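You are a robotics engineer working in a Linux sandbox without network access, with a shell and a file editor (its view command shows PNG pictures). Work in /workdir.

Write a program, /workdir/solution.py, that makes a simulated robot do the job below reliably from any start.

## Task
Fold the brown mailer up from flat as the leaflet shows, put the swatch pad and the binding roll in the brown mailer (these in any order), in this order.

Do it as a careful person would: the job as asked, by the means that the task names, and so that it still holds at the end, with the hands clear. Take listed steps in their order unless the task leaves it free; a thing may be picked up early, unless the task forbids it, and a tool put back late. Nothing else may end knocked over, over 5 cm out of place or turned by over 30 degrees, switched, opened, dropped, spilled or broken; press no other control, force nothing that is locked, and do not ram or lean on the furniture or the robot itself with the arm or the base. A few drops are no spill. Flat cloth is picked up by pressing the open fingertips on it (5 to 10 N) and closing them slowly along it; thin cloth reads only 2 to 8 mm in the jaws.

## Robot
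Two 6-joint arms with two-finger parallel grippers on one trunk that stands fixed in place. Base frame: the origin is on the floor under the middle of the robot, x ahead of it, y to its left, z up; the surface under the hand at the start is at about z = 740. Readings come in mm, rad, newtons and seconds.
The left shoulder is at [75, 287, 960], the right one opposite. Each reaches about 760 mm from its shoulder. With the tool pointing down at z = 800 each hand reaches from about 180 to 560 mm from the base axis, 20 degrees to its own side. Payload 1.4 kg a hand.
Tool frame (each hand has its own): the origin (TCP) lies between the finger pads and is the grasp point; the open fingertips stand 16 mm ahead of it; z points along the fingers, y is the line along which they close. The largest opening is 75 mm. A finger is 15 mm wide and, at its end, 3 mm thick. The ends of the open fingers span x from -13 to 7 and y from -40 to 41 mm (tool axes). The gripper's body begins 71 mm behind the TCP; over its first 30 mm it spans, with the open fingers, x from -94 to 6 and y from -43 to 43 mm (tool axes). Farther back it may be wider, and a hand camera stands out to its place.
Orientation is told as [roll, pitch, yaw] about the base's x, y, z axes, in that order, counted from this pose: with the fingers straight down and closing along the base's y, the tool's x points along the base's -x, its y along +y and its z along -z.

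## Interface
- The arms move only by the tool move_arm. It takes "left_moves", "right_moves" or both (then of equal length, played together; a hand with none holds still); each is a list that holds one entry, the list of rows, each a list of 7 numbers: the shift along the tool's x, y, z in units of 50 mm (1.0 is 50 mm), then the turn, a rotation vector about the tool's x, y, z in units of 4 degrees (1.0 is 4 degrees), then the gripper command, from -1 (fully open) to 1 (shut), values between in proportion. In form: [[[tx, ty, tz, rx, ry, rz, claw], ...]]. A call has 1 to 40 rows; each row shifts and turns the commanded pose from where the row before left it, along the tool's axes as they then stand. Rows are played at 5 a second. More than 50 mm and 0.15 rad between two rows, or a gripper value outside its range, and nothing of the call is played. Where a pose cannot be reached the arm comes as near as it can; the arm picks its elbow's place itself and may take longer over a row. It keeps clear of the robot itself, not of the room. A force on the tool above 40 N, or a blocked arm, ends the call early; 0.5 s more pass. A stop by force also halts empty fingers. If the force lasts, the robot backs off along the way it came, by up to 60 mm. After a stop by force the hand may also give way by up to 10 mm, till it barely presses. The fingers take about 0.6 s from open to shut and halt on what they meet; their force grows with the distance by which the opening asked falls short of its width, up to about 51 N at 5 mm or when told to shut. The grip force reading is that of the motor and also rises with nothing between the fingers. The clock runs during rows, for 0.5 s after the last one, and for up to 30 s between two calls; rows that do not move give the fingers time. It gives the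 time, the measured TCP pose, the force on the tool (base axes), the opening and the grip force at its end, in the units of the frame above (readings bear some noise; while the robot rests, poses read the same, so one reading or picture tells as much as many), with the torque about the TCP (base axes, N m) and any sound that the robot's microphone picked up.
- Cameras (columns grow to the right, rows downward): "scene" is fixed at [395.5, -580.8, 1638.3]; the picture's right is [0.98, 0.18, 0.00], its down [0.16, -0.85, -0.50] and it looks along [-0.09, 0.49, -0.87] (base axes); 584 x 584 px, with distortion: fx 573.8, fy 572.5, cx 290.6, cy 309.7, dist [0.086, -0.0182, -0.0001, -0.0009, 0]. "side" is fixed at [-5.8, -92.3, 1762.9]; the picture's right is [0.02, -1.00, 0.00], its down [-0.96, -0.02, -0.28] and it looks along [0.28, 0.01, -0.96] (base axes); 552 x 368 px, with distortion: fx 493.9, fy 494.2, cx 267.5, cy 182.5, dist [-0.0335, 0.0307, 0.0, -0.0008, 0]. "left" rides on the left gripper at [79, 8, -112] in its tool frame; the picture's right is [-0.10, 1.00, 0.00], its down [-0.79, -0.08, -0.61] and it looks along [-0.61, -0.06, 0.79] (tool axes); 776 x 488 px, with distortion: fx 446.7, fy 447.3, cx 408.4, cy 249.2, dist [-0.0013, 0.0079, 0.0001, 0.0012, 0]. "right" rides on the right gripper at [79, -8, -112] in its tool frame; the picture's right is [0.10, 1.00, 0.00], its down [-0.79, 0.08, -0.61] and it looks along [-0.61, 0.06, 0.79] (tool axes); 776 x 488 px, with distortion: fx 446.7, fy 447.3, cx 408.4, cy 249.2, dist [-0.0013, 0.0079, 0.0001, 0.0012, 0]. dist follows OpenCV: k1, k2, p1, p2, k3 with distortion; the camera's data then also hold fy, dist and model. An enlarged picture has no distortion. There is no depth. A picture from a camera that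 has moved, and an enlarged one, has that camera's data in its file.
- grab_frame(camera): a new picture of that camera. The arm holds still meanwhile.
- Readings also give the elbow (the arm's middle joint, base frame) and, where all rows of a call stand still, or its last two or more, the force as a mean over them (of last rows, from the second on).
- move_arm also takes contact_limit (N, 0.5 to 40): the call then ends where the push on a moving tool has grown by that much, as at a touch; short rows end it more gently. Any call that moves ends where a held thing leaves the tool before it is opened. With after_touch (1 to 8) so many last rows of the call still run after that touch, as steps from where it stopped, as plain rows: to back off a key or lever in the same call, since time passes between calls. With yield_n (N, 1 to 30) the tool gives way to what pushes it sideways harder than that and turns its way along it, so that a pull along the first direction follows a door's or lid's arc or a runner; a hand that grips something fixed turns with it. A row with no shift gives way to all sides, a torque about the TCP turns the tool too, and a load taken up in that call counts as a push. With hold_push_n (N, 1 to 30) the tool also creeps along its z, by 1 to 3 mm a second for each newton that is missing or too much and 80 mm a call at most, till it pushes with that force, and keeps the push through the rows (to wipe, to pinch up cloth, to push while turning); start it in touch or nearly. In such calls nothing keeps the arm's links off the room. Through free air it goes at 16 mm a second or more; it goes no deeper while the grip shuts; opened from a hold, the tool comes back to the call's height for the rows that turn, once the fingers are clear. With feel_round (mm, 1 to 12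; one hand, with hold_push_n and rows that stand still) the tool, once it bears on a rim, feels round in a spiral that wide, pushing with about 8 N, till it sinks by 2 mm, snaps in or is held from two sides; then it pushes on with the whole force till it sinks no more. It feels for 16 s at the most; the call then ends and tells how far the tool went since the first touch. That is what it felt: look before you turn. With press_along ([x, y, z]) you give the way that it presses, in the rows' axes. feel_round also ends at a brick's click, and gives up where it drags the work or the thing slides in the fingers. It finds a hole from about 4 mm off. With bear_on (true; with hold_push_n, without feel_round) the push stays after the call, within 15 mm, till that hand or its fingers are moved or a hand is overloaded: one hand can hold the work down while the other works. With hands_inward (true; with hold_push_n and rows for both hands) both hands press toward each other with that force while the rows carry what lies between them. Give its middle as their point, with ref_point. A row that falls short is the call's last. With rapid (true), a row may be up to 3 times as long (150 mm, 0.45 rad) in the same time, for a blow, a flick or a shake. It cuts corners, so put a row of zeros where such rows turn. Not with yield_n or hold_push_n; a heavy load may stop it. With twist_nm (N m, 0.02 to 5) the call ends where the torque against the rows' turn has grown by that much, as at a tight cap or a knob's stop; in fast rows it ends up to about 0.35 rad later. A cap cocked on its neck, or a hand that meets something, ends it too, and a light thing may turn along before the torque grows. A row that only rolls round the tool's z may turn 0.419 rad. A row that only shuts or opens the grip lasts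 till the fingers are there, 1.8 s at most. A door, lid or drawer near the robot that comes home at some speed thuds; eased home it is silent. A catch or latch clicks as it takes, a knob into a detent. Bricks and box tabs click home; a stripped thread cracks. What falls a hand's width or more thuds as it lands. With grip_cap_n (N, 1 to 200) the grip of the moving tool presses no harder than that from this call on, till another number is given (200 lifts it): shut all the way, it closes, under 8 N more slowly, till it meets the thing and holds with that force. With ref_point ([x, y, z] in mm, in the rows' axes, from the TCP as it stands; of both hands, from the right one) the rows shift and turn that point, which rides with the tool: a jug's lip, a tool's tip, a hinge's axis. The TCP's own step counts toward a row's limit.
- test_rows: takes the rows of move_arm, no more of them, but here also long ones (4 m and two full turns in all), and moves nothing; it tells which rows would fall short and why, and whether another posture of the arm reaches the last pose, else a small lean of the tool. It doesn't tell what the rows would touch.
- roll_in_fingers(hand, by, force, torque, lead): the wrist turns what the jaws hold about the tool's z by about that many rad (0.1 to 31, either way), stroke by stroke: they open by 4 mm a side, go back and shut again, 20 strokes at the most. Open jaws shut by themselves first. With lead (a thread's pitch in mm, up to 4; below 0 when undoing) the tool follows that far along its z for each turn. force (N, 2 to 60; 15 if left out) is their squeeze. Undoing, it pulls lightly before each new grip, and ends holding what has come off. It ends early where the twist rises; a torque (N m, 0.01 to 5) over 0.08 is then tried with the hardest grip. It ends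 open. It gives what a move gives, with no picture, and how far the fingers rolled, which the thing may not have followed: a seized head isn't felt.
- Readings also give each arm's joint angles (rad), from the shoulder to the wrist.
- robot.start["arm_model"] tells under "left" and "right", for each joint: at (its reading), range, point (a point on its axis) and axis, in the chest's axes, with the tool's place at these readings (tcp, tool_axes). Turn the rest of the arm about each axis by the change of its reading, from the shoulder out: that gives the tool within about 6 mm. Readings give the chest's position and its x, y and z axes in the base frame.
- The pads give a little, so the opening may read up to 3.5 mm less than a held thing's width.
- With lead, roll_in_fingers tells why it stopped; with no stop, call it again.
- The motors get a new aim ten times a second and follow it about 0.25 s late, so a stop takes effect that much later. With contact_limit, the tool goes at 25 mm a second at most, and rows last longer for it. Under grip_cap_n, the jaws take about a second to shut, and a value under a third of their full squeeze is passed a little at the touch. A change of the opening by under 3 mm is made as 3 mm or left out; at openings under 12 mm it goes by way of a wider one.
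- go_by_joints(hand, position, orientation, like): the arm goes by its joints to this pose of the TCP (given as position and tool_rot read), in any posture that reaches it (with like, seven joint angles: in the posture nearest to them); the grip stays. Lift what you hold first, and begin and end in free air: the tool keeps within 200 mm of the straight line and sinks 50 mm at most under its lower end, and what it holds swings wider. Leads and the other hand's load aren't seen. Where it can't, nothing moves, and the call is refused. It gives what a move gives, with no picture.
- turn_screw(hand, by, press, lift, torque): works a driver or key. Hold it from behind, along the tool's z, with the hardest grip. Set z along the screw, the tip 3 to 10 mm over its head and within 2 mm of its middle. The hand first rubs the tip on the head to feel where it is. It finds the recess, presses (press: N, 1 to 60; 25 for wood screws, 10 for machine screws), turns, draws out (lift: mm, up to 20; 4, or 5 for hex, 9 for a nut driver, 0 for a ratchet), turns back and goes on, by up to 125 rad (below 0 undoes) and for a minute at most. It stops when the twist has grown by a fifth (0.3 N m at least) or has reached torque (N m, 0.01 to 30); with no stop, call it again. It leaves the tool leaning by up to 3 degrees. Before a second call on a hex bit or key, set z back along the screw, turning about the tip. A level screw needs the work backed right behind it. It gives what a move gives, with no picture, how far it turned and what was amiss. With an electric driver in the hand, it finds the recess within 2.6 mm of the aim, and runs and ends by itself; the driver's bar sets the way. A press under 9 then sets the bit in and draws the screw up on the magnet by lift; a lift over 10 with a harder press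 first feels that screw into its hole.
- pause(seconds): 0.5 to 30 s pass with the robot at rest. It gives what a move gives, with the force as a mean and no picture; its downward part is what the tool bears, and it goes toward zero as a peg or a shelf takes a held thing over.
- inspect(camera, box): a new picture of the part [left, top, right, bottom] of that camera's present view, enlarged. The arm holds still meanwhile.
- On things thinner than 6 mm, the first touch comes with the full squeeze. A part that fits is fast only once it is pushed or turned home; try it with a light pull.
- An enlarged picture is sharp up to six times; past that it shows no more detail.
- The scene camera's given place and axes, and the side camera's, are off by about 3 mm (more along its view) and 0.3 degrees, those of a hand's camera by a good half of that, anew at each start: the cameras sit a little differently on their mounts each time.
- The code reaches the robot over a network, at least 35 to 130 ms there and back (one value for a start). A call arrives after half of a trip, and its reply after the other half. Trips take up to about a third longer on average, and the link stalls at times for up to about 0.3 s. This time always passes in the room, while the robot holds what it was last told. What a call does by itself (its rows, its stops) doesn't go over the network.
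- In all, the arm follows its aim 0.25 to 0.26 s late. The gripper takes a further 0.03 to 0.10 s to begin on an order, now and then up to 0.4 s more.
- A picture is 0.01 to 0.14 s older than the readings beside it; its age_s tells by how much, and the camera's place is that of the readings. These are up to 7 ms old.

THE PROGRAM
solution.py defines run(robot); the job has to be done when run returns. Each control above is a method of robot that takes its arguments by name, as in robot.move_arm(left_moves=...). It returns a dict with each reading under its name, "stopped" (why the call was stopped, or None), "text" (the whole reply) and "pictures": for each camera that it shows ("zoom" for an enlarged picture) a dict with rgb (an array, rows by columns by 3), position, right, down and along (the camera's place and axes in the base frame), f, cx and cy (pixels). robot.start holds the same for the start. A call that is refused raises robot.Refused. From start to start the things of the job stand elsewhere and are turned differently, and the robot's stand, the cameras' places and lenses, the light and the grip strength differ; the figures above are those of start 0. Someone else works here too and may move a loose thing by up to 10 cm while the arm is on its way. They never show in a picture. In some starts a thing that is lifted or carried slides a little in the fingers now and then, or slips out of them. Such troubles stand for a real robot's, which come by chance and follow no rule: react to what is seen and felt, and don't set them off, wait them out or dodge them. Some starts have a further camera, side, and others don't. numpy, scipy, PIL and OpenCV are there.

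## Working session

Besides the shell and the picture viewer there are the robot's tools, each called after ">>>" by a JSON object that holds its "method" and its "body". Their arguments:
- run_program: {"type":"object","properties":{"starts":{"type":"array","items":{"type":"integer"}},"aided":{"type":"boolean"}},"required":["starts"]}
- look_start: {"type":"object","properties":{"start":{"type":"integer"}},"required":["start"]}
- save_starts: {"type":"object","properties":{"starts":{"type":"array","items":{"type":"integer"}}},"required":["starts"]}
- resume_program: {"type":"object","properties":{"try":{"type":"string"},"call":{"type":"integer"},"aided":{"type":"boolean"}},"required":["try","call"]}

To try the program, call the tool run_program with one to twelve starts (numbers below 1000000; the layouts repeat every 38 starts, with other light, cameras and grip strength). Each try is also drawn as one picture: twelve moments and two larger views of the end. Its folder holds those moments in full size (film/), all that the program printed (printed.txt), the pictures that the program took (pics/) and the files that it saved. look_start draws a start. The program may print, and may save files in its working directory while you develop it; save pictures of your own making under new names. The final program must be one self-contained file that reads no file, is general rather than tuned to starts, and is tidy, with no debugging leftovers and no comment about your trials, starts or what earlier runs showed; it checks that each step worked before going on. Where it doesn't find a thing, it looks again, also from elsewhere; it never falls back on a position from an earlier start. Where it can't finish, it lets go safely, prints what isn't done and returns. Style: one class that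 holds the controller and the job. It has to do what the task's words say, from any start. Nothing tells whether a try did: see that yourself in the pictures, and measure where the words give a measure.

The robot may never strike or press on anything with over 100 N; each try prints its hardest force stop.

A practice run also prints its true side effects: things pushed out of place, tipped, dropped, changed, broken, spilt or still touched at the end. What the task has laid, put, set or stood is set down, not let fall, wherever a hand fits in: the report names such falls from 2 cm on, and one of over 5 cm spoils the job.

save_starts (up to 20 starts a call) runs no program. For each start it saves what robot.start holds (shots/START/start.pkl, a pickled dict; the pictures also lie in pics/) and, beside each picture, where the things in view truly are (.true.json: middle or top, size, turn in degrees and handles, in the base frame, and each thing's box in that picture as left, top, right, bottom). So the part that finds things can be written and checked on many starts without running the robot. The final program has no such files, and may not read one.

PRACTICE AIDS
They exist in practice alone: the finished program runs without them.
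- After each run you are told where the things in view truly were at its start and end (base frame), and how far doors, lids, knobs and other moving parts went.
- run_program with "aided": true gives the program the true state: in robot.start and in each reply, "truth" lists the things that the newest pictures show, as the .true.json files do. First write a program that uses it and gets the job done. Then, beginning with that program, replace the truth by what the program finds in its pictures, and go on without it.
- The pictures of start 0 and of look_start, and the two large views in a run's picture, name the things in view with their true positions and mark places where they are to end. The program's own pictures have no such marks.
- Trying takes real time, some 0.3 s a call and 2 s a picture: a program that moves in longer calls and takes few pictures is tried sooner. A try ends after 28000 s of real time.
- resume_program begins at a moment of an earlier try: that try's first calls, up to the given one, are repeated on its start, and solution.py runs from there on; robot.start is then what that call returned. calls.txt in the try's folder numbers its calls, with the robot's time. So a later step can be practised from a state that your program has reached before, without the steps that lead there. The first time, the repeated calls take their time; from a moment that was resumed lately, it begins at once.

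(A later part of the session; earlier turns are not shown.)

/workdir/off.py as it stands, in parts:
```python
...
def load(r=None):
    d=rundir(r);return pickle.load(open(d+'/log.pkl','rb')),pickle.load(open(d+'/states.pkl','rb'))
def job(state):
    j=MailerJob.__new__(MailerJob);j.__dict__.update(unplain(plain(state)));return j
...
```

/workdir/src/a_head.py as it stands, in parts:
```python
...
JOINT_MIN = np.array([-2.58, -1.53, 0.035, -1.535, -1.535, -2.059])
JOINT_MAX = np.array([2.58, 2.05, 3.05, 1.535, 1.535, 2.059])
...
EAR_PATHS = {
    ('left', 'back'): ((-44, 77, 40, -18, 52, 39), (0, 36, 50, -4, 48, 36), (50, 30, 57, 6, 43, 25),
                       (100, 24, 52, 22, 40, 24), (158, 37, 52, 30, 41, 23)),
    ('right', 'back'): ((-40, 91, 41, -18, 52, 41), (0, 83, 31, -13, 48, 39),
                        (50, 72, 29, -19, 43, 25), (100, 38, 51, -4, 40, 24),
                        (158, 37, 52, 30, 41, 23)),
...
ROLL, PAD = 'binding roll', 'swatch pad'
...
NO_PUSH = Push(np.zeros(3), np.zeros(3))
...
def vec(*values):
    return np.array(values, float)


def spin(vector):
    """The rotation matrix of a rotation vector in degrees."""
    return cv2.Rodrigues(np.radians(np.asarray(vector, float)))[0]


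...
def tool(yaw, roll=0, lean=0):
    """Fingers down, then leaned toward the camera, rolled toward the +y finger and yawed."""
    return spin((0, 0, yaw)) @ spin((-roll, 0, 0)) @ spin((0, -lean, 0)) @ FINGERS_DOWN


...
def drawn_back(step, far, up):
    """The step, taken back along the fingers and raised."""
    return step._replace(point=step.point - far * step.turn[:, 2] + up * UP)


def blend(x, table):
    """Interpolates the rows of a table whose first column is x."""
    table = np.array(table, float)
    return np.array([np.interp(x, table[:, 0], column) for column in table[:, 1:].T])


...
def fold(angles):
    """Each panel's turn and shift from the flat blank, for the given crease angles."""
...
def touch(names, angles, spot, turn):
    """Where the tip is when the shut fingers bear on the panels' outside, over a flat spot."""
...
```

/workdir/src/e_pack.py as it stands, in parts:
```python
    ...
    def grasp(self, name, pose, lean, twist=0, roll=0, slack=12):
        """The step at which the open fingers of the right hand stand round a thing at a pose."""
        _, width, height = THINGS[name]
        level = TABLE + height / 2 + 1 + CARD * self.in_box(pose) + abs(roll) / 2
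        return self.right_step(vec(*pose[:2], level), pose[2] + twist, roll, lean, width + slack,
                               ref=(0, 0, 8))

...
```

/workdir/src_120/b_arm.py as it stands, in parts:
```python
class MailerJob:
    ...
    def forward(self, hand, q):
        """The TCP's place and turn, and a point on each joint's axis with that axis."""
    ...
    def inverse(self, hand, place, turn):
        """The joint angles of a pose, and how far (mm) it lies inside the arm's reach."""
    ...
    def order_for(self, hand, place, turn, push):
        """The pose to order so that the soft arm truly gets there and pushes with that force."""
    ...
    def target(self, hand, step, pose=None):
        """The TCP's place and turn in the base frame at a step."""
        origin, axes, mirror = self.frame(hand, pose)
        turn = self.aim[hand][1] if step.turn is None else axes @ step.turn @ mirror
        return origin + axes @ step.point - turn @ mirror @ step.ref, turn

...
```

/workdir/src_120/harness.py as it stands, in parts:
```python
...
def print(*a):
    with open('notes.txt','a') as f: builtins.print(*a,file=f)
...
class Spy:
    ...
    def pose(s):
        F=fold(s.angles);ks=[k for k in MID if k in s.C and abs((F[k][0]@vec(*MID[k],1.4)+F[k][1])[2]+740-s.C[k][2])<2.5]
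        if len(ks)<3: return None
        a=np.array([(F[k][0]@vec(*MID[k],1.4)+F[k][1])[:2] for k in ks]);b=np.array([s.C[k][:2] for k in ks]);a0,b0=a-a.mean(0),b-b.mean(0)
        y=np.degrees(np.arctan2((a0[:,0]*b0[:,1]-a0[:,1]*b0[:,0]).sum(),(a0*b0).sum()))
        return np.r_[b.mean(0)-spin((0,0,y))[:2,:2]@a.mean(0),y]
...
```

```bash
cd /workdir; grep -H -E "tuck=|lid=" runs/123_*/notes.txt | sed -E 's/ e\([^)]*\)//' | cut -c10-150 | awk -F: '{c[$1]++; if(c[$1]<=14) print}' | grep -E "start(31|13|11)"; grep -n "truly\|tuck" runs/123_start31/printed.txt | head; python3 - <<'E'
from off import *
L,S=load('123_31')
for i in(69,70,71,72,73,74,75,76): print(i,{k:round(v) for k,v in L[i]['tangles'].items() if k in('tuck','lid','back','left wing','right wing')},{k:round(v) for k,v in L[i]['angles'].items() if k in('tuck','lid','back','left wing','right wing')})
E
```

```text
start11/notes.txt:[671] lift: l(-15,89,102) F(2,1,0) g75/1 Lw=6 back=116 lid=6 M[-3  1  1] 
start11/notes.txt:[686] look59 n102 a0.89 back:61/61: l(-44,203,135) F(-2,0,-1) g0/36 Lw=2 back=61 lid=1  
start11/notes.txt:[714] over146: l(22,61,37) F(3,1,13) g0/36 Lbe=-25 back=146 Rbe=-25 lid=-4  
start11/notes.txt:[715] over149: l(20,61,34) F(6,0,16) g0/36 Lbe=-32 back=148 Rbe=-32 lid=-8  
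start11/notes.txt:[752] look61 n141 a0.90 back:90/89: l(-50,203,136) F(1,1,0) g0/36 Lbe=-21 back=89 Rbe=-21 lid=0  
start11/notes.txt:[1184] leg [ 61.  95. 116.] [-1.  0. -0.]: l(69,100,111) F(5,4,3) g0/39 Lw=13 back=87 lid=6  
start11/notes.txt:[1204] look79 n94 a0.93 back:91/90: l(-49,207,135) F(0,-1,0) g0/40 Lw=3 back=90 lid=1  
start11/notes.txt:[1338] 73,30: l(-4,85,35) F(2,6,6) g33/1 Li=51 Lbe=90 back=88 Ro=2 lid=6 M[ 15 -12  -8] UP3 
start11/notes.txt:[1341] brush: l(4,83,30) F(1,2,1) g20/38 Lt=97 Lo=89 Li=64 Lfe=90 Ro=0 lid=0 M[ 23 -15  -6] 
start11/notes.txt:[1848] plan 54 [29, (0, 0, 21), array([425. ,  84.7,  11.6])]: r(-25,-25,103) F(4,-4,0) g65/0 lid=-2 M[ 1  3 -1] 
start13/notes.txt:[322] lift: l(-16,95,103) F(1,1,1) g75/1 back=116 lid=6 Lw=7  
start13/notes.txt:[337] look38 n115 a0.97 back:60/60: l(-51,210,138) F(-1,0,-1) g0/38 back=60 lid=1 Lw=2  
start13/notes.txt:[362] over142: l(24,67,41) F(5,1,9) g0/38 back=142 Lbe=-15 Rbe=-15 lid=-4  
start13/notes.txt:[363] over146: l(22,67,38) F(7,0,13) g0/38 back=145 Lbe=-23 Rbe=-23 lid=-7  
start13/notes.txt:[364] over149: l(20,66,36) F(5,0,14) g0/38 back=148 Lbe=-31 Rbe=-31 lid=-9  
start13/notes.txt:[401] look40 n116 a0.91 back:90/89: l(-49,208,138) F(0,-1,1) g0/38 back=89 Lbe=-19 Rbe=-19 lid=1  
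start13/notes.txt:[583] leg [ 48. 142.  31.] [-1. -2. -1.]: r(53,140,37) F(2,1,2) g0/37 Rbe=28 lid=-0  
start13/notes.txt:[826] leg [ 61.  95. 116.] [-1.  0. -0.]: l(66,98,111) F(7,2,3) g0/42 back=89 lid=6 Lw=9  
start13/notes.txt:[846] look58 n53 a0.89 back:91/90: l(-49,207,133) F(-1,1,-1) g0/43 lid=2 Lw=1  
start13/notes.txt:[1003] press14: l(-14,104,62) F(-1,0,20) g0/42 lid=-1 M[ 1 -4 -1] 
start31/notes.txt:[238] under: l(224,115,41) F(-3,1,1) g75/0 lid=-2  
start31/notes.txt:[244] lift: l(-16,93,103) F(5,0,-1) g75/0 back=115 Lw=8 lid=6  
start31/notes.txt:[259] look33 n105 a0.95 back:60/60: l(-50,209,135) F(-2,1,1) g0/44 back=60 Lw=3 lid=1  
start31/notes.txt:[286] over146: l(24,64,34) F(4,2,11) g0/44 Rbe=-21 back=144 Lbe=-21 lid=-2  
start31/notes.txt:[287] over149: l(23,64,31) F(4,1,13) g0/44 Rbe=-28 back=147 Lbe=-28 lid=-6  
start31/notes.txt:[323] look35 n113 a0.75 back:89/87: l(-51,206,134) F(-2,1,0) g0/44 Rbe=-14 back=87 Lbe=-14 lid=0  
start31/notes.txt:[700] leg [ 61.  95. 116.] [-1.  0. -0.]: l(65,97,117) F(1,2,2) g0/41 back=90 Lw=9 lid=4  
start31/notes.txt:[720] look51 n86 a0.95 back:90/88: l(-49,206,135) F(2,-1,0) g0/42 back=88 Lw=3 lid=2  
start31/notes.txt:[1078] look67 n162 a0.96 : r(-69,219,151) F(1,1,0) g0/45 lid=-1  
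start31/notes.txt:[1148] down 7: r(14,19,15) F(2,-1,6) g53/22 back=85 lid=-18 M[-3  2 -1] UP4 
start31/notes.txt:[1151] TROUBLE a move ended early (right hand out of reach, approached as far as the arm can): r(24,14,24) F(-2,1,2) g64/0 
69 {'back': 89, 'left wing': 2, 'right wing': 0, 'lid': -1, 'tuck': 0} {'back': 89}
70 {'back': 89, 'left wing': 2, 'right wing': 0, 'lid': -1, 'tuck': 0} {'back': 89}
71 {'back': 89, 'left wing': 2, 'right wing': 0, 'lid': -2, 'tuck': 0} {'back': 89}
72 {'back': 89, 'left wing': 2, 'right wing': 0, 'lid': -2, 'tuck': 0} {'back': 89}
73 {'back': 89, 'left wing': 2, 'right wing': 0, 'lid': -5, 'tuck': 46} {'back': 89}
74 {'back': 89, 'left wing': 2, 'right wing': 0, 'lid': -5, 'tuck': 46} {'back': 89}
75 {'back': 89, 'left wing': 2, 'right wing': 0, 'lid': -5, 'tuck': 46} {'back': 89}
76 {'back': 89, 'left wing': 2, 'right wing': 0, 'lid': -5, 'tuck': 46} {'back': 89}
```

```bash
cd /workdir; cat > t101.py <<'E'
from off import *
L,S=load('123_31');j=job(S[23]);print(j.pose,j.errors['right'][:6])
for yaw,lean in((102.7,21),(102.7,29),(12,21)):
  st=j.grasp(PAD,vec(436.5,36.1,yaw),lean)
  for up in(0,22,82):
    P=j.target('right',drawn_back(st,0,up));q,r=j.inverse('right',*P);o=j.order_for('right',*P,NO_PUSH);q2,r2=j.inverse('right',*o)
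    _,_,pts,ax=j.forward('right',q)
    print(yaw,lean,up,np.round(q*100),round(r),np.round(q2*100),round(r2),'wrist',((pts[3:5]-(*j.pose[:2],740))@spin((0,0,j.pose[2]))).round().tolist())
print(S[23]['aim']['left'][0],JOINT_MIN*100,JOINT_MAX*100)
print(pickle.load(open('shots/0/start.pkl','rb'))['arm_model']['right'])
E
python3 t101.py; python3 smoke.py 123_31 23 | tail -1
```

```text
[432.4  68.   12.7] [-2.4 -0.8  1.5  3.9  2.5 -0.9]
102.7 21 0 [ 69. 103. 114.  80.  33. 107.] 52 [ 74. 103. 112.  73.  29. 108.] 49 wrist [[-14.0, -59.0, 268.0], [-3.0, -54.0, 195.0]]
102.7 21 22 [ 69.  99. 112.  86.  33. 107.] 49 [ 74. 100. 109.  79.  29. 108.] 46 wrist [[-14.0, -59.0, 290.0], [-3.0, -54.0, 217.0]]
102.7 21 82 [ 69.  93. 100. 104.  33. 107.] 36 [ 74.  94.  96.  98.  29. 108.] 33 wrist [[-14.0, -59.0, 350.0], [-3.0, -54.0, 277.0]]
102.7 29 0 [ 65.  98. 127.  67.  46. 109.] 67 [ 69.  98. 124.  61.  42. 110.] 63 wrist [[-18.0, -85.0, 262.0], [-3.0, -78.0, 190.0]]
102.7 29 22 [ 65.  94. 125.  73.  46. 109.] 64 [ 69.  94. 122.  67.  42. 110.] 61 wrist [[-18.0, -85.0, 284.0], [-3.0, -78.0, 212.0]]
102.7 29 82 [ 65.  86. 114.  91.  46. 109.] 52 [ 69.  87. 111.  85.  42. 110.] 48 wrist [[-18.0, -85.0, 344.0], [-3.0, -78.0, 272.0]]
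12 21 0 [ 75.  95. 130.  57. -19. -51.] 71 [ 80.  96. 127.  51. -23. -50.] 67 wrist [[-45.0, -43.0, 265.0], [-25.0, -32.0, 195.0]]
12 21 22 [ 75.  91. 128.  63. -19. -51.] 68 [ 80.  92. 125.  57. -23. -50.] 64 wrist [[-45.0, -43.0, 287.0], [-25.0, -32.0, 217.0]]
12 21 82 [ 75.  84. 118.  81. -19. -51.] 55 [ 80.  85. 114.  75. -23. -50.] 51 wrist [[-45.0, -43.0, 347.0], [-25.0, -32.0, 277.0]]
[294.1 358.8 925.8] [-258.  -153.     3.5 -153.5 -153.5 -205.9] [258.  205.  305.  153.5 153.5 205.9]
{'at': [-0.60423, 0.06667, 0.0, 1.64969, 1.41948, 1.57813, -0.60196], 'range': [[-2.58309, 3.01942], [-1.53589, 2.05949], [0.0, 0.0], [0.03491, 3.05433], [-1.53589, 1.53589], [0.03491, 3.10669], [-2.05949, 2.05949]], 'point': [[60.0, -300.0, -40.9], [76.5, -311.3, 0.0], [76.5, -311.3, 0.0], [91.0, -321.3, 263.4], [297.6, -464.0, 287.2], [330.5, -486.7, 213.4], [298.0, -464.6, 177.9]], 'axis': [[0.0, 0.0, 1.0], [0.5681, 0.823, 0.0], [0.0, 0.0, 0.0], [0.5681, 0.823, 0.0], [0.5681, 0.823, 0.0], [-0.823, 0.5681, -0.0057], [0.0005, -0.0093, -1.0]], 'slides': [False, False, False, False, False, False, False], 'tcp': [254.0, -465.7, 46.9], 'tool_axes': [[-1.0, 0.0022, -0.0005], [0.0022, 1.0, -0.0093], [0.0005, -0.0093, -1.0]]}
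resume 123_start31 [['622', '1118.0'], ['623', '1118.1']]
```

```bash
cd /workdir; awk '/== stage 9/,/TROUBLE/' runs/123_start20/notes.txt | sed -E 's/ e\([^)]*\)//' | cut -c1-130 | tail -28; python3 - <<'E'
from off import *
L,S=load('123_20')
for i in range(53,59): print(i,L[i]['cam'],L[i].get('creases'),{k:round(v) for k,v in L[i]['angles'].items()},{k:round(v) for k,v in L[i]['tangles'].items() if k in L[i]['angles']})
E
grep -h -E "over1(42|49)" runs/123*/notes.txt | sed -E 's/ e\([^)]*\)//' | cut -c1-90 | grep " r(" ; awk '/== stage 11/,/TROUBLE/' runs/123_start28/notes.txt | sed -E 's/ e\([^)]*\)//' | cut -c1-130 | head -8
```

```text
[720] leg [-32. 126.  26.] [ 2. -4. -3.]: r(-34,123,26) F(-2,2,2) g0/0 front=89 Rfe=60  
[722] leg [-25. 113.  26.] [ 1. -4. -2.]: r(-25,111,27) F(-3,2,0) g0/0 Rfe=84  
[723] leg [-25.  92.  26.] [-1. -3. -2.]: r(-28,92,25) F(-3,3,2) g0/0 front=83 Rfe=109  
[724] leg [-32.  76.  26.] [-1. -2. -2.]: r(-35,76,25) F(-2,2,1) g0/0 front=82 Rfe=132  
[725] leg [-39.  68.  25.] [-1. -1. -1.]: r(-41,69,24) F(1,0,0) g0/0 Rfe=144  
[726] leg [-44.  65.  25.] [-1. -1. -2.]: r(-45,67,23) F(0,1,1) g0/0 front=80 Rfe=151  
[727] leg [-45.  64.  25.] [-1. -2. -1.]: r(-47,65,24) F(4,0,0) g0/0 Rfe=154  
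[740] held: r(-47,65,23) F(1,0,0) g0/0 Rfe=156  
[751] look54 n160 a0.97 Rfe:97/94: r(-48,217,135) F(4,-2,0) g75/0 Rfe=94  
== stage 10 at 755.4
[771] hold: r(20,36,5) F(-1,-1,17) g50/0  M[5 2 0] 
[772] hold: r(19,36,3) F(-2,1,22) g50/0  M[5 2 0] 
[776] look55 n100 a0.83 Lbe:-9/-9: l(-50,203,130) F(2,0,0) g0/42   
[783] look56 n67 a0.83 Lbe:-9/-9: l(100,141,115) F(-2,0,0) g0/42 back=71 Lw=-0  
[787] behind: l(159,92,18) F(-2,0,1) g0/41 back=7 Lbe=-0 Lw=-2  
[790] leg [107. 143.  26.] [-3.  1.  1.]: l(113,136,26) F(-1,-1,1) g0/42 back=20  
[791] leg [ 78. 149.  32.] [-7.  4.  4.]: l(79,142,31) F(3,1,-2) g0/42   
[793] leg [ 56. 142.  34.] [-8.  7.  7.]: l(58,137,34) F(1,0,0) g0/42   
[794] leg [ 40. 128.  35.] [-9.  9.  8.]: l(44,123,35) F(1,2,-2) g0/41   
[795] leg [ 34. 111.  37.] [-9.  9.  7.]: l(38,108,36) F(-1,-1,2) g0/41   
[796] leg [34. 93. 37.] [-8.  8.  7.]: l(41,92,34) F(1,0,-2) g0/41   
[797] leg [40. 76. 34.] [-7.  8.  7.]: l(53,78,34) F(0,0,1) g0/42   
[798] leg [47. 68. 31.] [-7.  8.  8.]: l(62,72,34) F(0,0,1) g0/42   
[799] leg [51. 65. 30.] [-7.  8.  8.]: l(66,69,34) F(-1,0,3) g0/41 front=83  
[800] leg [53. 64. 29.] [-7.  8.  8.]: l(68,68,34) F(0,1,0) g0/42 front=85  
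[813] held: l(68,67,34) F(0,1,0) g0/42   
[824] look57 n57 a0.48 Lbe:-29/-1: l(-45,204,129) F(1,0,0) g0/42   
[831] TROUBLE the crease of the left back ear panel does not stay folded: l(-63,219,144) F(2,0,1) g0/41   
53 right ('right front ear',) {'front': 86, 'back': 76, 'left back ear': -28, 'right back ear': 85, 'left front ear': -12, 'right front ear': -12} {'front': 86, 'left front ear': -10, 'right front ear': -10, 'back': 74, 'left back ear': -9, 'right back ear': 88}
54 right ('right front ear',) {'front': 86, 'back': 74, 'left back ear': -28, 'right back ear': 85, 'left front ear': -12, 'right front ear': 90} {'front': 80, 'left front ear': -10, 'right front ear': 94, 'back': 74, 'left back ear': -9, 'right back ear': 88}
55 left ('left back ear',) {'front': 80, 'back': 74, 'left back ear': -28, 'right back ear': 85, 'left front ear': -12, 'right front ear': 97} {'front': 80, 'left front ear': -10, 'right front ear': 93, 'back': 74, 'left back ear': -9, 'right back ear': 88}
56 left ('left back ear',) {'front': 80, 'back': 74, 'left back ear': -9, 'right back ear': 85, 'left front ear': -12, 'right front ear': 97} {'front': 80, 'left front ear': -10, 'right front ear': 93, 'back': 71, 'left back ear': -9, 'right back ear': 88}
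57 left ('left back ear',) {'front': 80, 'back': 72, 'left back ear': 90, 'right back ear': 85, 'left front ear': -12, 'right front ear': 97} {'front': 85, 'left front ear': -10, 'right front ear': 93, 'back': 20, 'left back ear': -1, 'right back ear': 88}
58 left () {'front': 85, 'back': 72, 'left back ear': -29, 'right back ear': 85, 'left front ear': -12, 'right front ear': 97} {'front': 84, 'left front ear': -10, 'right front ear': 90, 'back': 23, 'left back ear': -2, 'right back ear': 88}
[844] over142: r(-34,69,27) F(-8,4,10) g0/35 Lfe=-12 front=141 Rfe=-12  
[847] over149: r(-31,70,23) F(-9,1,14) g0/36 Lfe=-28 front=147 Rfe=-28  
[848] over149: r(-31,70,23) F(-7,2,14) g0/35   
[531] over142: r(-38,68,30) F(-7,1,7) g0/42 front=138 Lfe=-5 Rfe=-5  
[533] over149: r(-35,68,26) F(-8,2,14) g0/42 front=145 Lfe=-23 Rfe=-23  
[534] over149: r(-34,68,26) F(-8,0,12) g0/42 Lfe=-25 Rfe=-25  
[607] over142: r(-34,68,31) F(-5,0,6) g0/0 front=136 Lfe=-2 Rfe=-2  H(-8,1,28) 
[610] over149: r(-29,68,27) F(-7,0,11) g0/0 front=143 Lfe=-18 Rfe=-18  H(-8,1,27) 
[611] over149: r(-29,68,27) F(-6,-2,10) g0/0 Lfe=-20 Rfe=-20  
[600] over142: r(-34,67,28) F(-6,2,12) g0/43 front=142 Lfe=-15 Rfe=-15  
[603] over149: r(-31,66,24) F(-8,2,18) g0/43 front=151 Lfe=-42 Rfe=-42  
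[604] over149: r(-29,66,22) F(-4,0,12) g0/43 front=155 Lfe=-57 Rfe=-57  
[419] over142: r(-36,67,32) F(-7,0,10) g0/41 Rfe=-8 front=139 Lfe=-8  
[421] over149: r(-33,66,28) F(-7,1,14) g0/42 Rfe=-26 front=146 Lfe=-26  
[422] over149: r(-33,67,27) F(-7,0,13) g0/42 Rfe=-29 Lfe=-29  
== stage 11 at 829.9
[833] look60 n90 a0.80 Lfe:-41/-35: l(-34,202,134) F(1,0,0) g74/0   
[844] behind: l(-115,123,43) F(-3,7,14) g0/42 Lfe=-64  
[845] leg [-86. 144.  26.] [ 3.  1. -0.]: l(-79,141,27) F(-1,-1,1) g0/43 Lfe=-36  
[846] leg [-63. 147.  23.] [1. 2. 1.]: l(-59,147,22) F(-1,0,0) g0/42   
[848] leg [-44. 141.  22.] [-0.  2.  2.]: l(-44,139,23) F(0,-1,0) g0/42   H(-5,-5,27) 
[849] leg [-28. 125.  21.] [-1.  2.  3.]: l(-34,124,23) F(-1,0,0) g0/42   
[850] leg [-22. 109.  21.] [-1.  2.  3.]: l(-26,108,21) F(1,1,-1) g0/42   
```

```bash
cd /workdir; sed -n 76,280p src/a2_eye.py
```

```text
    return values.reshape(-1, *image.shape[2:])[:len(spots)].reshape(*pixels.shape[:-1],
                                                                    *image.shape[2:])


def first_hit(eye, points, turns, shifts):
    """How far along the ray from the eye through each point (1 at the point) card is met."""
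    nearest = np.full(len(points), np.inf)
    for panel, turn, shift in zip(PANELS.values(), turns, shifts):
        start, rays = (eye - shift) @ turn, (points - eye) @ turn
        far = (CARD / 2 - start[2]) / np.where(abs(rays[:, 2]) > 1e-9, rays[:, 2], 1e-9)
        met = (far > 0) & inside(panel.corners, start + far[:, None] * rays)
        nearest = np.where(met, np.minimum(nearest, far), nearest)
    return nearest


def outline(view, pose, angles):
    """The rim points that form the card's outline: their numbers, and their flat points."""
    turns, shifts = placed(pose, angles)
    turn, shift = turns[EDGE_PANEL], shifts[EDGE_PANEL]
    eye = np.einsum('ni,nij->nj', view.position - shift, turn) - EDGE_POINT
    rim_shows = (eye * EDGE_NORMAL).sum(1) > 0
    flat = EDGE_POINT + np.outer(np.sign(eye[:, 2]) * np.where(rim_shows, -1, 1), UP * CARD / 2)
    clear = np.all([np.isinf(first_hit(view.position, np.einsum(
        'nij,nj->ni', turn, EDGE_POINT + out * EDGE_NORMAL) + shift, turns, shifts))
        for out in (1.5, 5)], 0)
    broadside = abs(eye[:, 2]) > 0.1 * np.linalg.norm(eye, axis=1)
    chosen = np.flatnonzero(clear & broadside)
    return chosen, flat[chosen]


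def carried(pose, angles, chosen, flat):
    """Flat points of the chosen rim points' panels, in the base frame."""
    turns, shifts = placed(pose, angles)
    return np.einsum('nij,nj->ni', turns[EDGE_PANEL[chosen]], flat) + shifts[EDGE_PANEL[chosen]]


def find_edges(view, pose, angles, reach):
    """Seeks the step from card to table across the expected outline, `reach` pixels each way."""
    chosen, flat = outline(view, pose, angles)
    normals = EDGE_NORMAL[chosen]
    at, out, along = (project(view, carried(pose, angles, chosen, flat + step))
                      for step in (0, normals, np.cross(normals, UP)))
    across = (along - at)[:, ::-1] * (1, -1)
    across *= (np.sign(((out - at) * across).sum(1))
               / (np.linalg.norm(across, axis=1) + 1e-9))[:, None]
    offsets = np.arange(-reach - 3, reach + 3.1, 0.5)
    line = at[:, None] + across[:, None] * offsets[:, None]
    warmth = sample(view.colour[..., 0] - view.colour[..., 2], line)
    drop = ((warmth[:, 4:-8] - warmth[:, 8:-4]) * sample(view.card, line[:, :-12])
            * sample(view.table, line[:, 12:]))
    best = np.clip(drop.argmax(1), 1, drop.shape[1] - 2)
    before, peak, after = (drop[np.arange(len(at)), best + k] for k in (-1, 0, 1))
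    finer = np.clip((before - after) / (2 * (before - 2 * peak + after) - 1e-6), -1, 1)
    pixels = at + across * (offsets[6:-6][best] + finer / 2)[:, None]
    seen = peak > 12
    return Edges(chosen[seen], flat[seen], pixels[seen], across[seen])


def misfit(view, pose, angles, edges):
    """How many pixels each found edge lies from where this mailer would have it."""
    at = project(view, carried(pose, angles, edges.chosen, edges.flat))
    return ((at - edges.pixels) * edges.across).sum(1)


def nudged(view, change):
    """The view with its camera turned (degrees) and shifted (mm) a little."""
    return view._replace(axes=spin(change[:3]) @ view.axes, position=view.position + change[3:])


def align(view, pose, angles, camera_doubt, pose_doubt, angle_doubt, reaches):
    """Fits camera, pose and crease angles to the edges in a view, each within its doubt."""
    names = list(angle_doubt)
    doubt = np.r_[np.repeat(camera_doubt, 3), np.repeat(pose_doubt, (2, 1)),
                  list(angle_doubt.values())]

    def unpack(x):
        x = x * doubt
        return (nudged(view, x[:6]), pose + x[6:9],
                {**angles, **{name: angles.get(name, 0) + d for name, d in zip(names, x[9:])}})

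    x = np.zeros(len(doubt))
    for reach in reaches:
        edges = find_edges(*unpack(x), reach)
        for _ in range(3):
            off = misfit(*unpack(x), edges)
            slopes = np.array([misfit(*unpack(x + 0.01 * step), edges) - off
                               for step in np.eye(len(x))]) / 0.01
            weighted = slopes / (1 + (5 * off / reach) ** 2) / reach
            x = x - np.linalg.solve(weighted @ slopes.T + np.eye(len(x)), weighted @ off + x)
    good = abs(misfit(*unpack(x), edges)) < 1.5
    spread = doubt * np.sqrt(np.diag(np.linalg.inv(weighted @ slopes.T + np.eye(len(x)))))
    return Fit(*unpack(x), Edges(*(part[good] for part in edges)), spread[6:9],
               dict(zip(names, spread[9:])))


def hangs_on(name, crease):
    return name is not None and (name == crease or hangs_on(PANELS[name].parent, crease))


def silhouette(view, pose, angles):
    """Which pixels the mailer would cover, in a picture of a quarter of the size."""
    covered = np.zeros_like(view.card[::4, ::4])
    for panel, turn, shift in zip(PANELS.values(), *placed(pose, angles)):
        pixels = project(view, panel.corners @ turn.T[:2] + CARD / 2 * turn[:, 2] + shift)
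        cv2.fillConvexPoly(covered, np.int32(pixels.clip(-9999, 9999)), 1, shift=2)
    return covered


def rim_score(view, pose, angles, chosen):
    """The share of these rim points at which the picture steps from card to something else."""
    points = np.array([carried(pose, angles, chosen, EDGE_POINT[chosen] + out * EDGE_NORMAL[chosen])
                       for out in (-3.5, 3.5)])
    shown = first_hit(view.position, points[0], *placed(pose, angles)) > 0.98
    pixels = project(view, points)
    inner, outer = sample(view.colour, pixels)
    step = np.linalg.norm(inner - outer, axis=1) / (np.linalg.norm(inner + outer, axis=1) + 1)
    return np.mean(np.minimum(step / 0.1, 1) * shown * outer.any(1) * sample(view.card, pixels[0]))


def seek_angle(view, pose, angles, crease):
    """The angle of a crease that best explains the picture."""
    chosen = np.flatnonzero(np.array([hangs_on(name, crease) for name in PANELS])[EDGE_PANEL])
    tried = np.arange(-80, 140, 3.0) if 'ear' in crease else np.arange(0, 110, 1.5)
    trials = [{**angles, crease: angle} for angle in tried]
    covers = np.array([silhouette(view, pose, trial) for trial in trials])
    changing = (covers.sum((1, 2)) - covers.min(0).sum()).max()
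    scores = ((covers * (view.card - view.table)[::4, ::4]).sum((1, 2)) / max(changing, 200)
              + [rim_score(view, pose, trial, chosen) for trial in trials]
              - abs(tried - angles.get(crease, 0)) / 1000)
    return tried[scores.argmax()]


def outline_scores(view, pose, angles, turns, shifts):
    """For rigid moves of the mailer, the share of its outline that parts card from table."""
    chosen, flat = (part[::3] for part in outline(view, pose, angles))
    pairs = np.array([carried(pose, angles, chosen, flat + out * EDGE_NORMAL[chosen])
                      for out in (-9, 9)])
    sign = cv2.GaussianBlur(view.card - view.table, (0, 0), 2)
    scores = []
    for first in range(0, len(turns), 2000):
        moved = (pairs @ turns[first:first + 2000, None].swapaxes(-1, -2)
                 + shifts[first:first + 2000, None, None])
        inner, outer = sample(sign, project(view, moved)).swapaxes(0, 1)
        scores.append((np.minimum(inner, -outer) + (inner - outer) / 4).mean(1) / 1.5)
    return np.concatenate(scores)


def lattice(*spans):
    """All combinations of values, each from minus to plus its span in the given steps."""
    axes = [np.arange(-(span // step), span // step + 1) * step for span, step in spans]
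    return np.stack(np.meshgrid(*axes), -1).reshape(-1, len(spans)).astype(float)


def seek_mailer(view, pose, angles, far, turned):
    """The best pose of the mailer within that far and that many degrees, with its score."""
    for moves in (lattice((far, 14), (far, 14), (turned, 5)), lattice((9, 3), (9, 3), (3, 1))):
        turns = Rotation.from_euler('z', moves[:, 2:], degrees=True).as_matrix()
        centre = vec(pose[0], pose[1], 0)
        scores = outline_scores(view, pose, angles, turns,
                                centre - turns @ centre + moves * (1, 1, 0))
        pose = pose + moves[scores.argmax()]
    return pose, scores.max()


def seek_camera(view, pose):
    """The view with its camera turned so that it best shows the flat blank at this pose."""
    for moves in (lattice((7.5, 1.5), (7.5, 1.5), (6, 3)), lattice((1, 0.5), (1, 0.5), (2, 1))):
        turns = view.axes.T @ Rotation.from_rotvec(moves, degrees=True).as_matrix() @ view.axes
        scores = outline_scores(view, pose, {}, turns, view.position - turns @ view.position)
        view = view._replace(axes=view.axes @ turns[scores.argmax()])
    return view


def agreement(view, pose, angles):
    """The share of the expected outline that the picture bears out, where it can tell."""
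    chosen, flat = outline(view, pose, angles)
    inner, outer = (project(view, carried(pose, angles, chosen, flat + out * EDGE_NORMAL[chosen]))
                    for out in (-6, 6))
    right = (sample(view.card, inner) * sample(view.table, outer)).sum()
    wrong = np.maximum(sample(view.table, inner),
                       sample(view.card, inner) * sample(view.card, outer)).sum()
    return (right + 8) / (right + wrong + 8)


def read_mailer(view, pose, angles, creases):
    """Fits the mailer's pose and crease angles to a view; these creases may lie anywhere."""
    loose = {name: 3 for name, angle in angles.items() if angle}
    fit = align(view, pose, angles, (0.25, 1), (4, 1.5), {**loose, **dict.fromkeys(creases, 8)},
                (16, 8, 4))
    if len(fit.edges.chosen) > 25:
        pose = fit.pose
    for crease in creases:
        angles = {**angles, crease: seek_angle(view, pose, angles, crease)}
    if not creases:
        return fit
    return align(view, pose, angles, (0.25, 1), (3, 1), {**loose, **dict.fromkeys(creases, 4)},
                 (8, 4))
```

```bash
cd /workdir; cat > t102.py <<'E'
from off import *
for (hand,wall),table in EAR_PATHS.items():
  ear,s=f'left {wall} ear',1 if wall=='back' else -1
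  print(hand,wall)
  for W in (70,74,78,82,86,90):
    o=[]
    for angle in(-70,-60,-52,-44,-32,-20,0,25,50,100,130,155):
        *turn,along,up=blend(angle,table);turn=tool(*turn);an={wall:W,ear:angle}
        spot=(s*(64+up),100+along);T,S=fold(an)[ear];p=touch([ear],an,spot,turn)
        o.append(f'{np.linalg.norm(p-T@(*spot,0)-S):3.0f}/{np.degrees(np.arcsin((T.T@turn[:,2])[2])):3.0f}')
    print(' ',W,' '.join(o))
E
python3 t102.py; awk '/== stage 8/,/== stage 9/' runs/123_start20/notes.txt | sed -E 's/ e\([^)]*\)//' | cut -c1-130
```

```text
left back
  70  47/-42  55/-49  59/-53  63/-57  39/-60  28/-55  16/-36  11/-17   6/  5   4/ 40   3/ 60   1/ 74
  74  38/-41  41/-47  43/-51  44/-54  29/-57  23/-52  16/-34  10/-15   6/  6   4/ 40   3/ 58   1/ 71
  78  28/-40  30/-45  32/-49  27/-52  23/-53  20/-49  15/-31  10/-13   6/  7   4/ 40   3/ 56   1/ 67
  82  27/-39  24/-44  22/-47  20/-49  19/-50  18/-46  14/-29   9/-12   6/  8   4/ 39   3/ 54   1/ 64
  86  26/-38  19/-42  17/-44  16/-46  17/-47  17/-42  13/-26   8/-10   6/  9   4/ 39   3/ 52   2/ 60
  90  24/-36  17/-40  13/-42  13/-43  15/-43  15/-39  12/-23   8/ -7   6/ 11   4/ 38   3/ 50   2/ 57
right back
  70  98/-34  99/-43  52/-49  57/-54  59/-58  26/-57  18/-47  17/-27   7/ -2   4/ 49   2/ 61   1/ 74
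  74  98/-34  37/-41  41/-47  43/-52  34/-55  21/-53  16/-43  15/-24   7/ -0   4/ 48   2/ 59   1/ 70
  78  98/-33  32/-40  27/-45  29/-49  21/-52  17/-50  14/-39  14/-21   6/  1   4/ 48   2/ 57   1/ 67
  82  97/-32  27/-38  20/-43  20/-47  16/-48  14/-46  13/-36  13/-18   6/  3   4/ 47   2/ 55   1/ 64
  86  39/-31  25/-37  18/-41  15/-44  13/-45  12/-42  11/-32  12/-15   6/  5   4/ 46   2/ 53   2/ 60
  90  32/-30  22/-35  17/-38  13/-41  11/-42  10/-38  10/-28  11/-12   6/  7   4/ 46   2/ 50   2/ 57
left front
  70  98/-44  98/-44  34/-43  22/-41  18/-36  15/-28  10/-13   8/ -3   6/  8   4/ 44   4/ 48   4/ 45
  74  98/-43  98/-42  34/-40  22/-38  15/-33  13/-25  10/-10   8/ -1   6/ 10   4/ 43   4/ 46   4/ 42
  78  99/-41  98/-40  34/-38  24/-35  14/-30  13/-22  10/ -7   8/  2   6/ 12   4/ 42   4/ 43   4/ 39
  82  98/-40  98/-38  36/-36  24/-33  16/-27  13/-19  10/ -4   8/  4   6/ 13   4/ 42   4/ 41   5/ 36
  86  98/-39  98/-36  36/-33  24/-30  16/-24  13/-16  10/ -1   8/  7   6/ 15   5/ 41   5/ 38   5/ 33
  90  98/-37  92/-34  36/-31  24/-27  16/-21  14/-13  10/  3   8/ 10   6/ 17   5/ 40   5/ 36   5/ 29
right front
  70  23/-33  21/-29  19/-25  17/-20  12/-14   8/ -5   5/ 11   3/ 22   3/ 33   4/ 46   2/ 47   3/ 38
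  74  22/-32  20/-27  17/-23  15/-18  11/-11   8/ -2   5/ 13   3/ 25   3/ 35   4/ 45   3/ 44   3/ 36
  78  20/-30  18/-25  16/-21  14/-16  10/ -8   7/  1   5/ 16   3/ 28   3/ 37   4/ 45   3/ 42   3/ 33
  82  19/-29  17/-24  15/-19  12/-14   9/ -6   6/  3   5/ 19   3/ 31   3/ 39   4/ 44   3/ 40   2/ 30
  86  18/-28  16/-22  13/-17  11/-11   8/ -3   6/  6   5/ 22   3/ 34   3/ 42   4/ 43   3/ 37   2/ 28
  90  17/-27  15/-20  12/-15  10/ -9   7/ -1   6/  9   5/ 25   3/ 37   2/ 44   4/ 43   3/ 35   2/ 25
== stage 8 at 643.3
[647] look50 n146 a0.90 Rbe:-9/-9: r(-50,204,135) F(3,-3,1) g35/0   
[655] look51 n83 a0.88 Rbe:-10/-9: r(57,156,126) F(0,-1,0) g0/0   
[660] behind: r(115,129,36) F(-2,2,2) g0/0   
[661] leg [ 93. 145.  38.] [-3.  1.  0.]: r(87,144,34) F(-3,2,1) g0/0 Rbe=4  
[663] leg [ 73. 149.  36.] [-2. -1.  0.]: r(72,145,37) F(4,-2,0) g0/0 back=84 Rbe=15  
[664] leg [ 51. 143.  32.] [-2. -1.  1.]: r(54,138,37) F(5,0,-1) g0/0 Rbe=34 lid=-1  
[666] leg [ 34. 127.  30.] [-1. -1.  0.]: r(33,129,28) F(2,0,0) g0/0 Rbe=58  
[667] leg [ 27. 111.  31.] [ 0. -1.  0.]: r(28,111,32) F(-3,3,2) g0/0 Rbe=82  
[668] leg [28. 92. 30.] [ 2. -1. -0.]: r(29,93,29) F(-3,2,0) g0/0 back=83 Rbe=105  
[669] leg [35. 75. 29.] [ 2. -1. -0.]: r(38,77,29) F(2,-1,-3) g0/0 back=77 Rbe=129  
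[670] leg [42. 68. 28.] [1. 0. 1.]: r(46,70,30) F(-2,2,1) g0/0 back=74 Rbe=141  
[671] leg [46. 65. 27.] [ 2. -0. -0.]: r(48,67,28) F(-3,2,0) g0/0 Rbe=146  
[672] leg [47. 64. 27.] [ 2. -1. -1.]: r(47,65,28) F(-2,2,0) g0/0   
[685] held: r(47,65,28) F(0,0,2) g0/0   
[696] look52 n100 a0.80 Rbe:85/88: r(-52,205,135) F(-5,3,-1) g0/0 Rbe=88  
== stage 9 at 699.8
```

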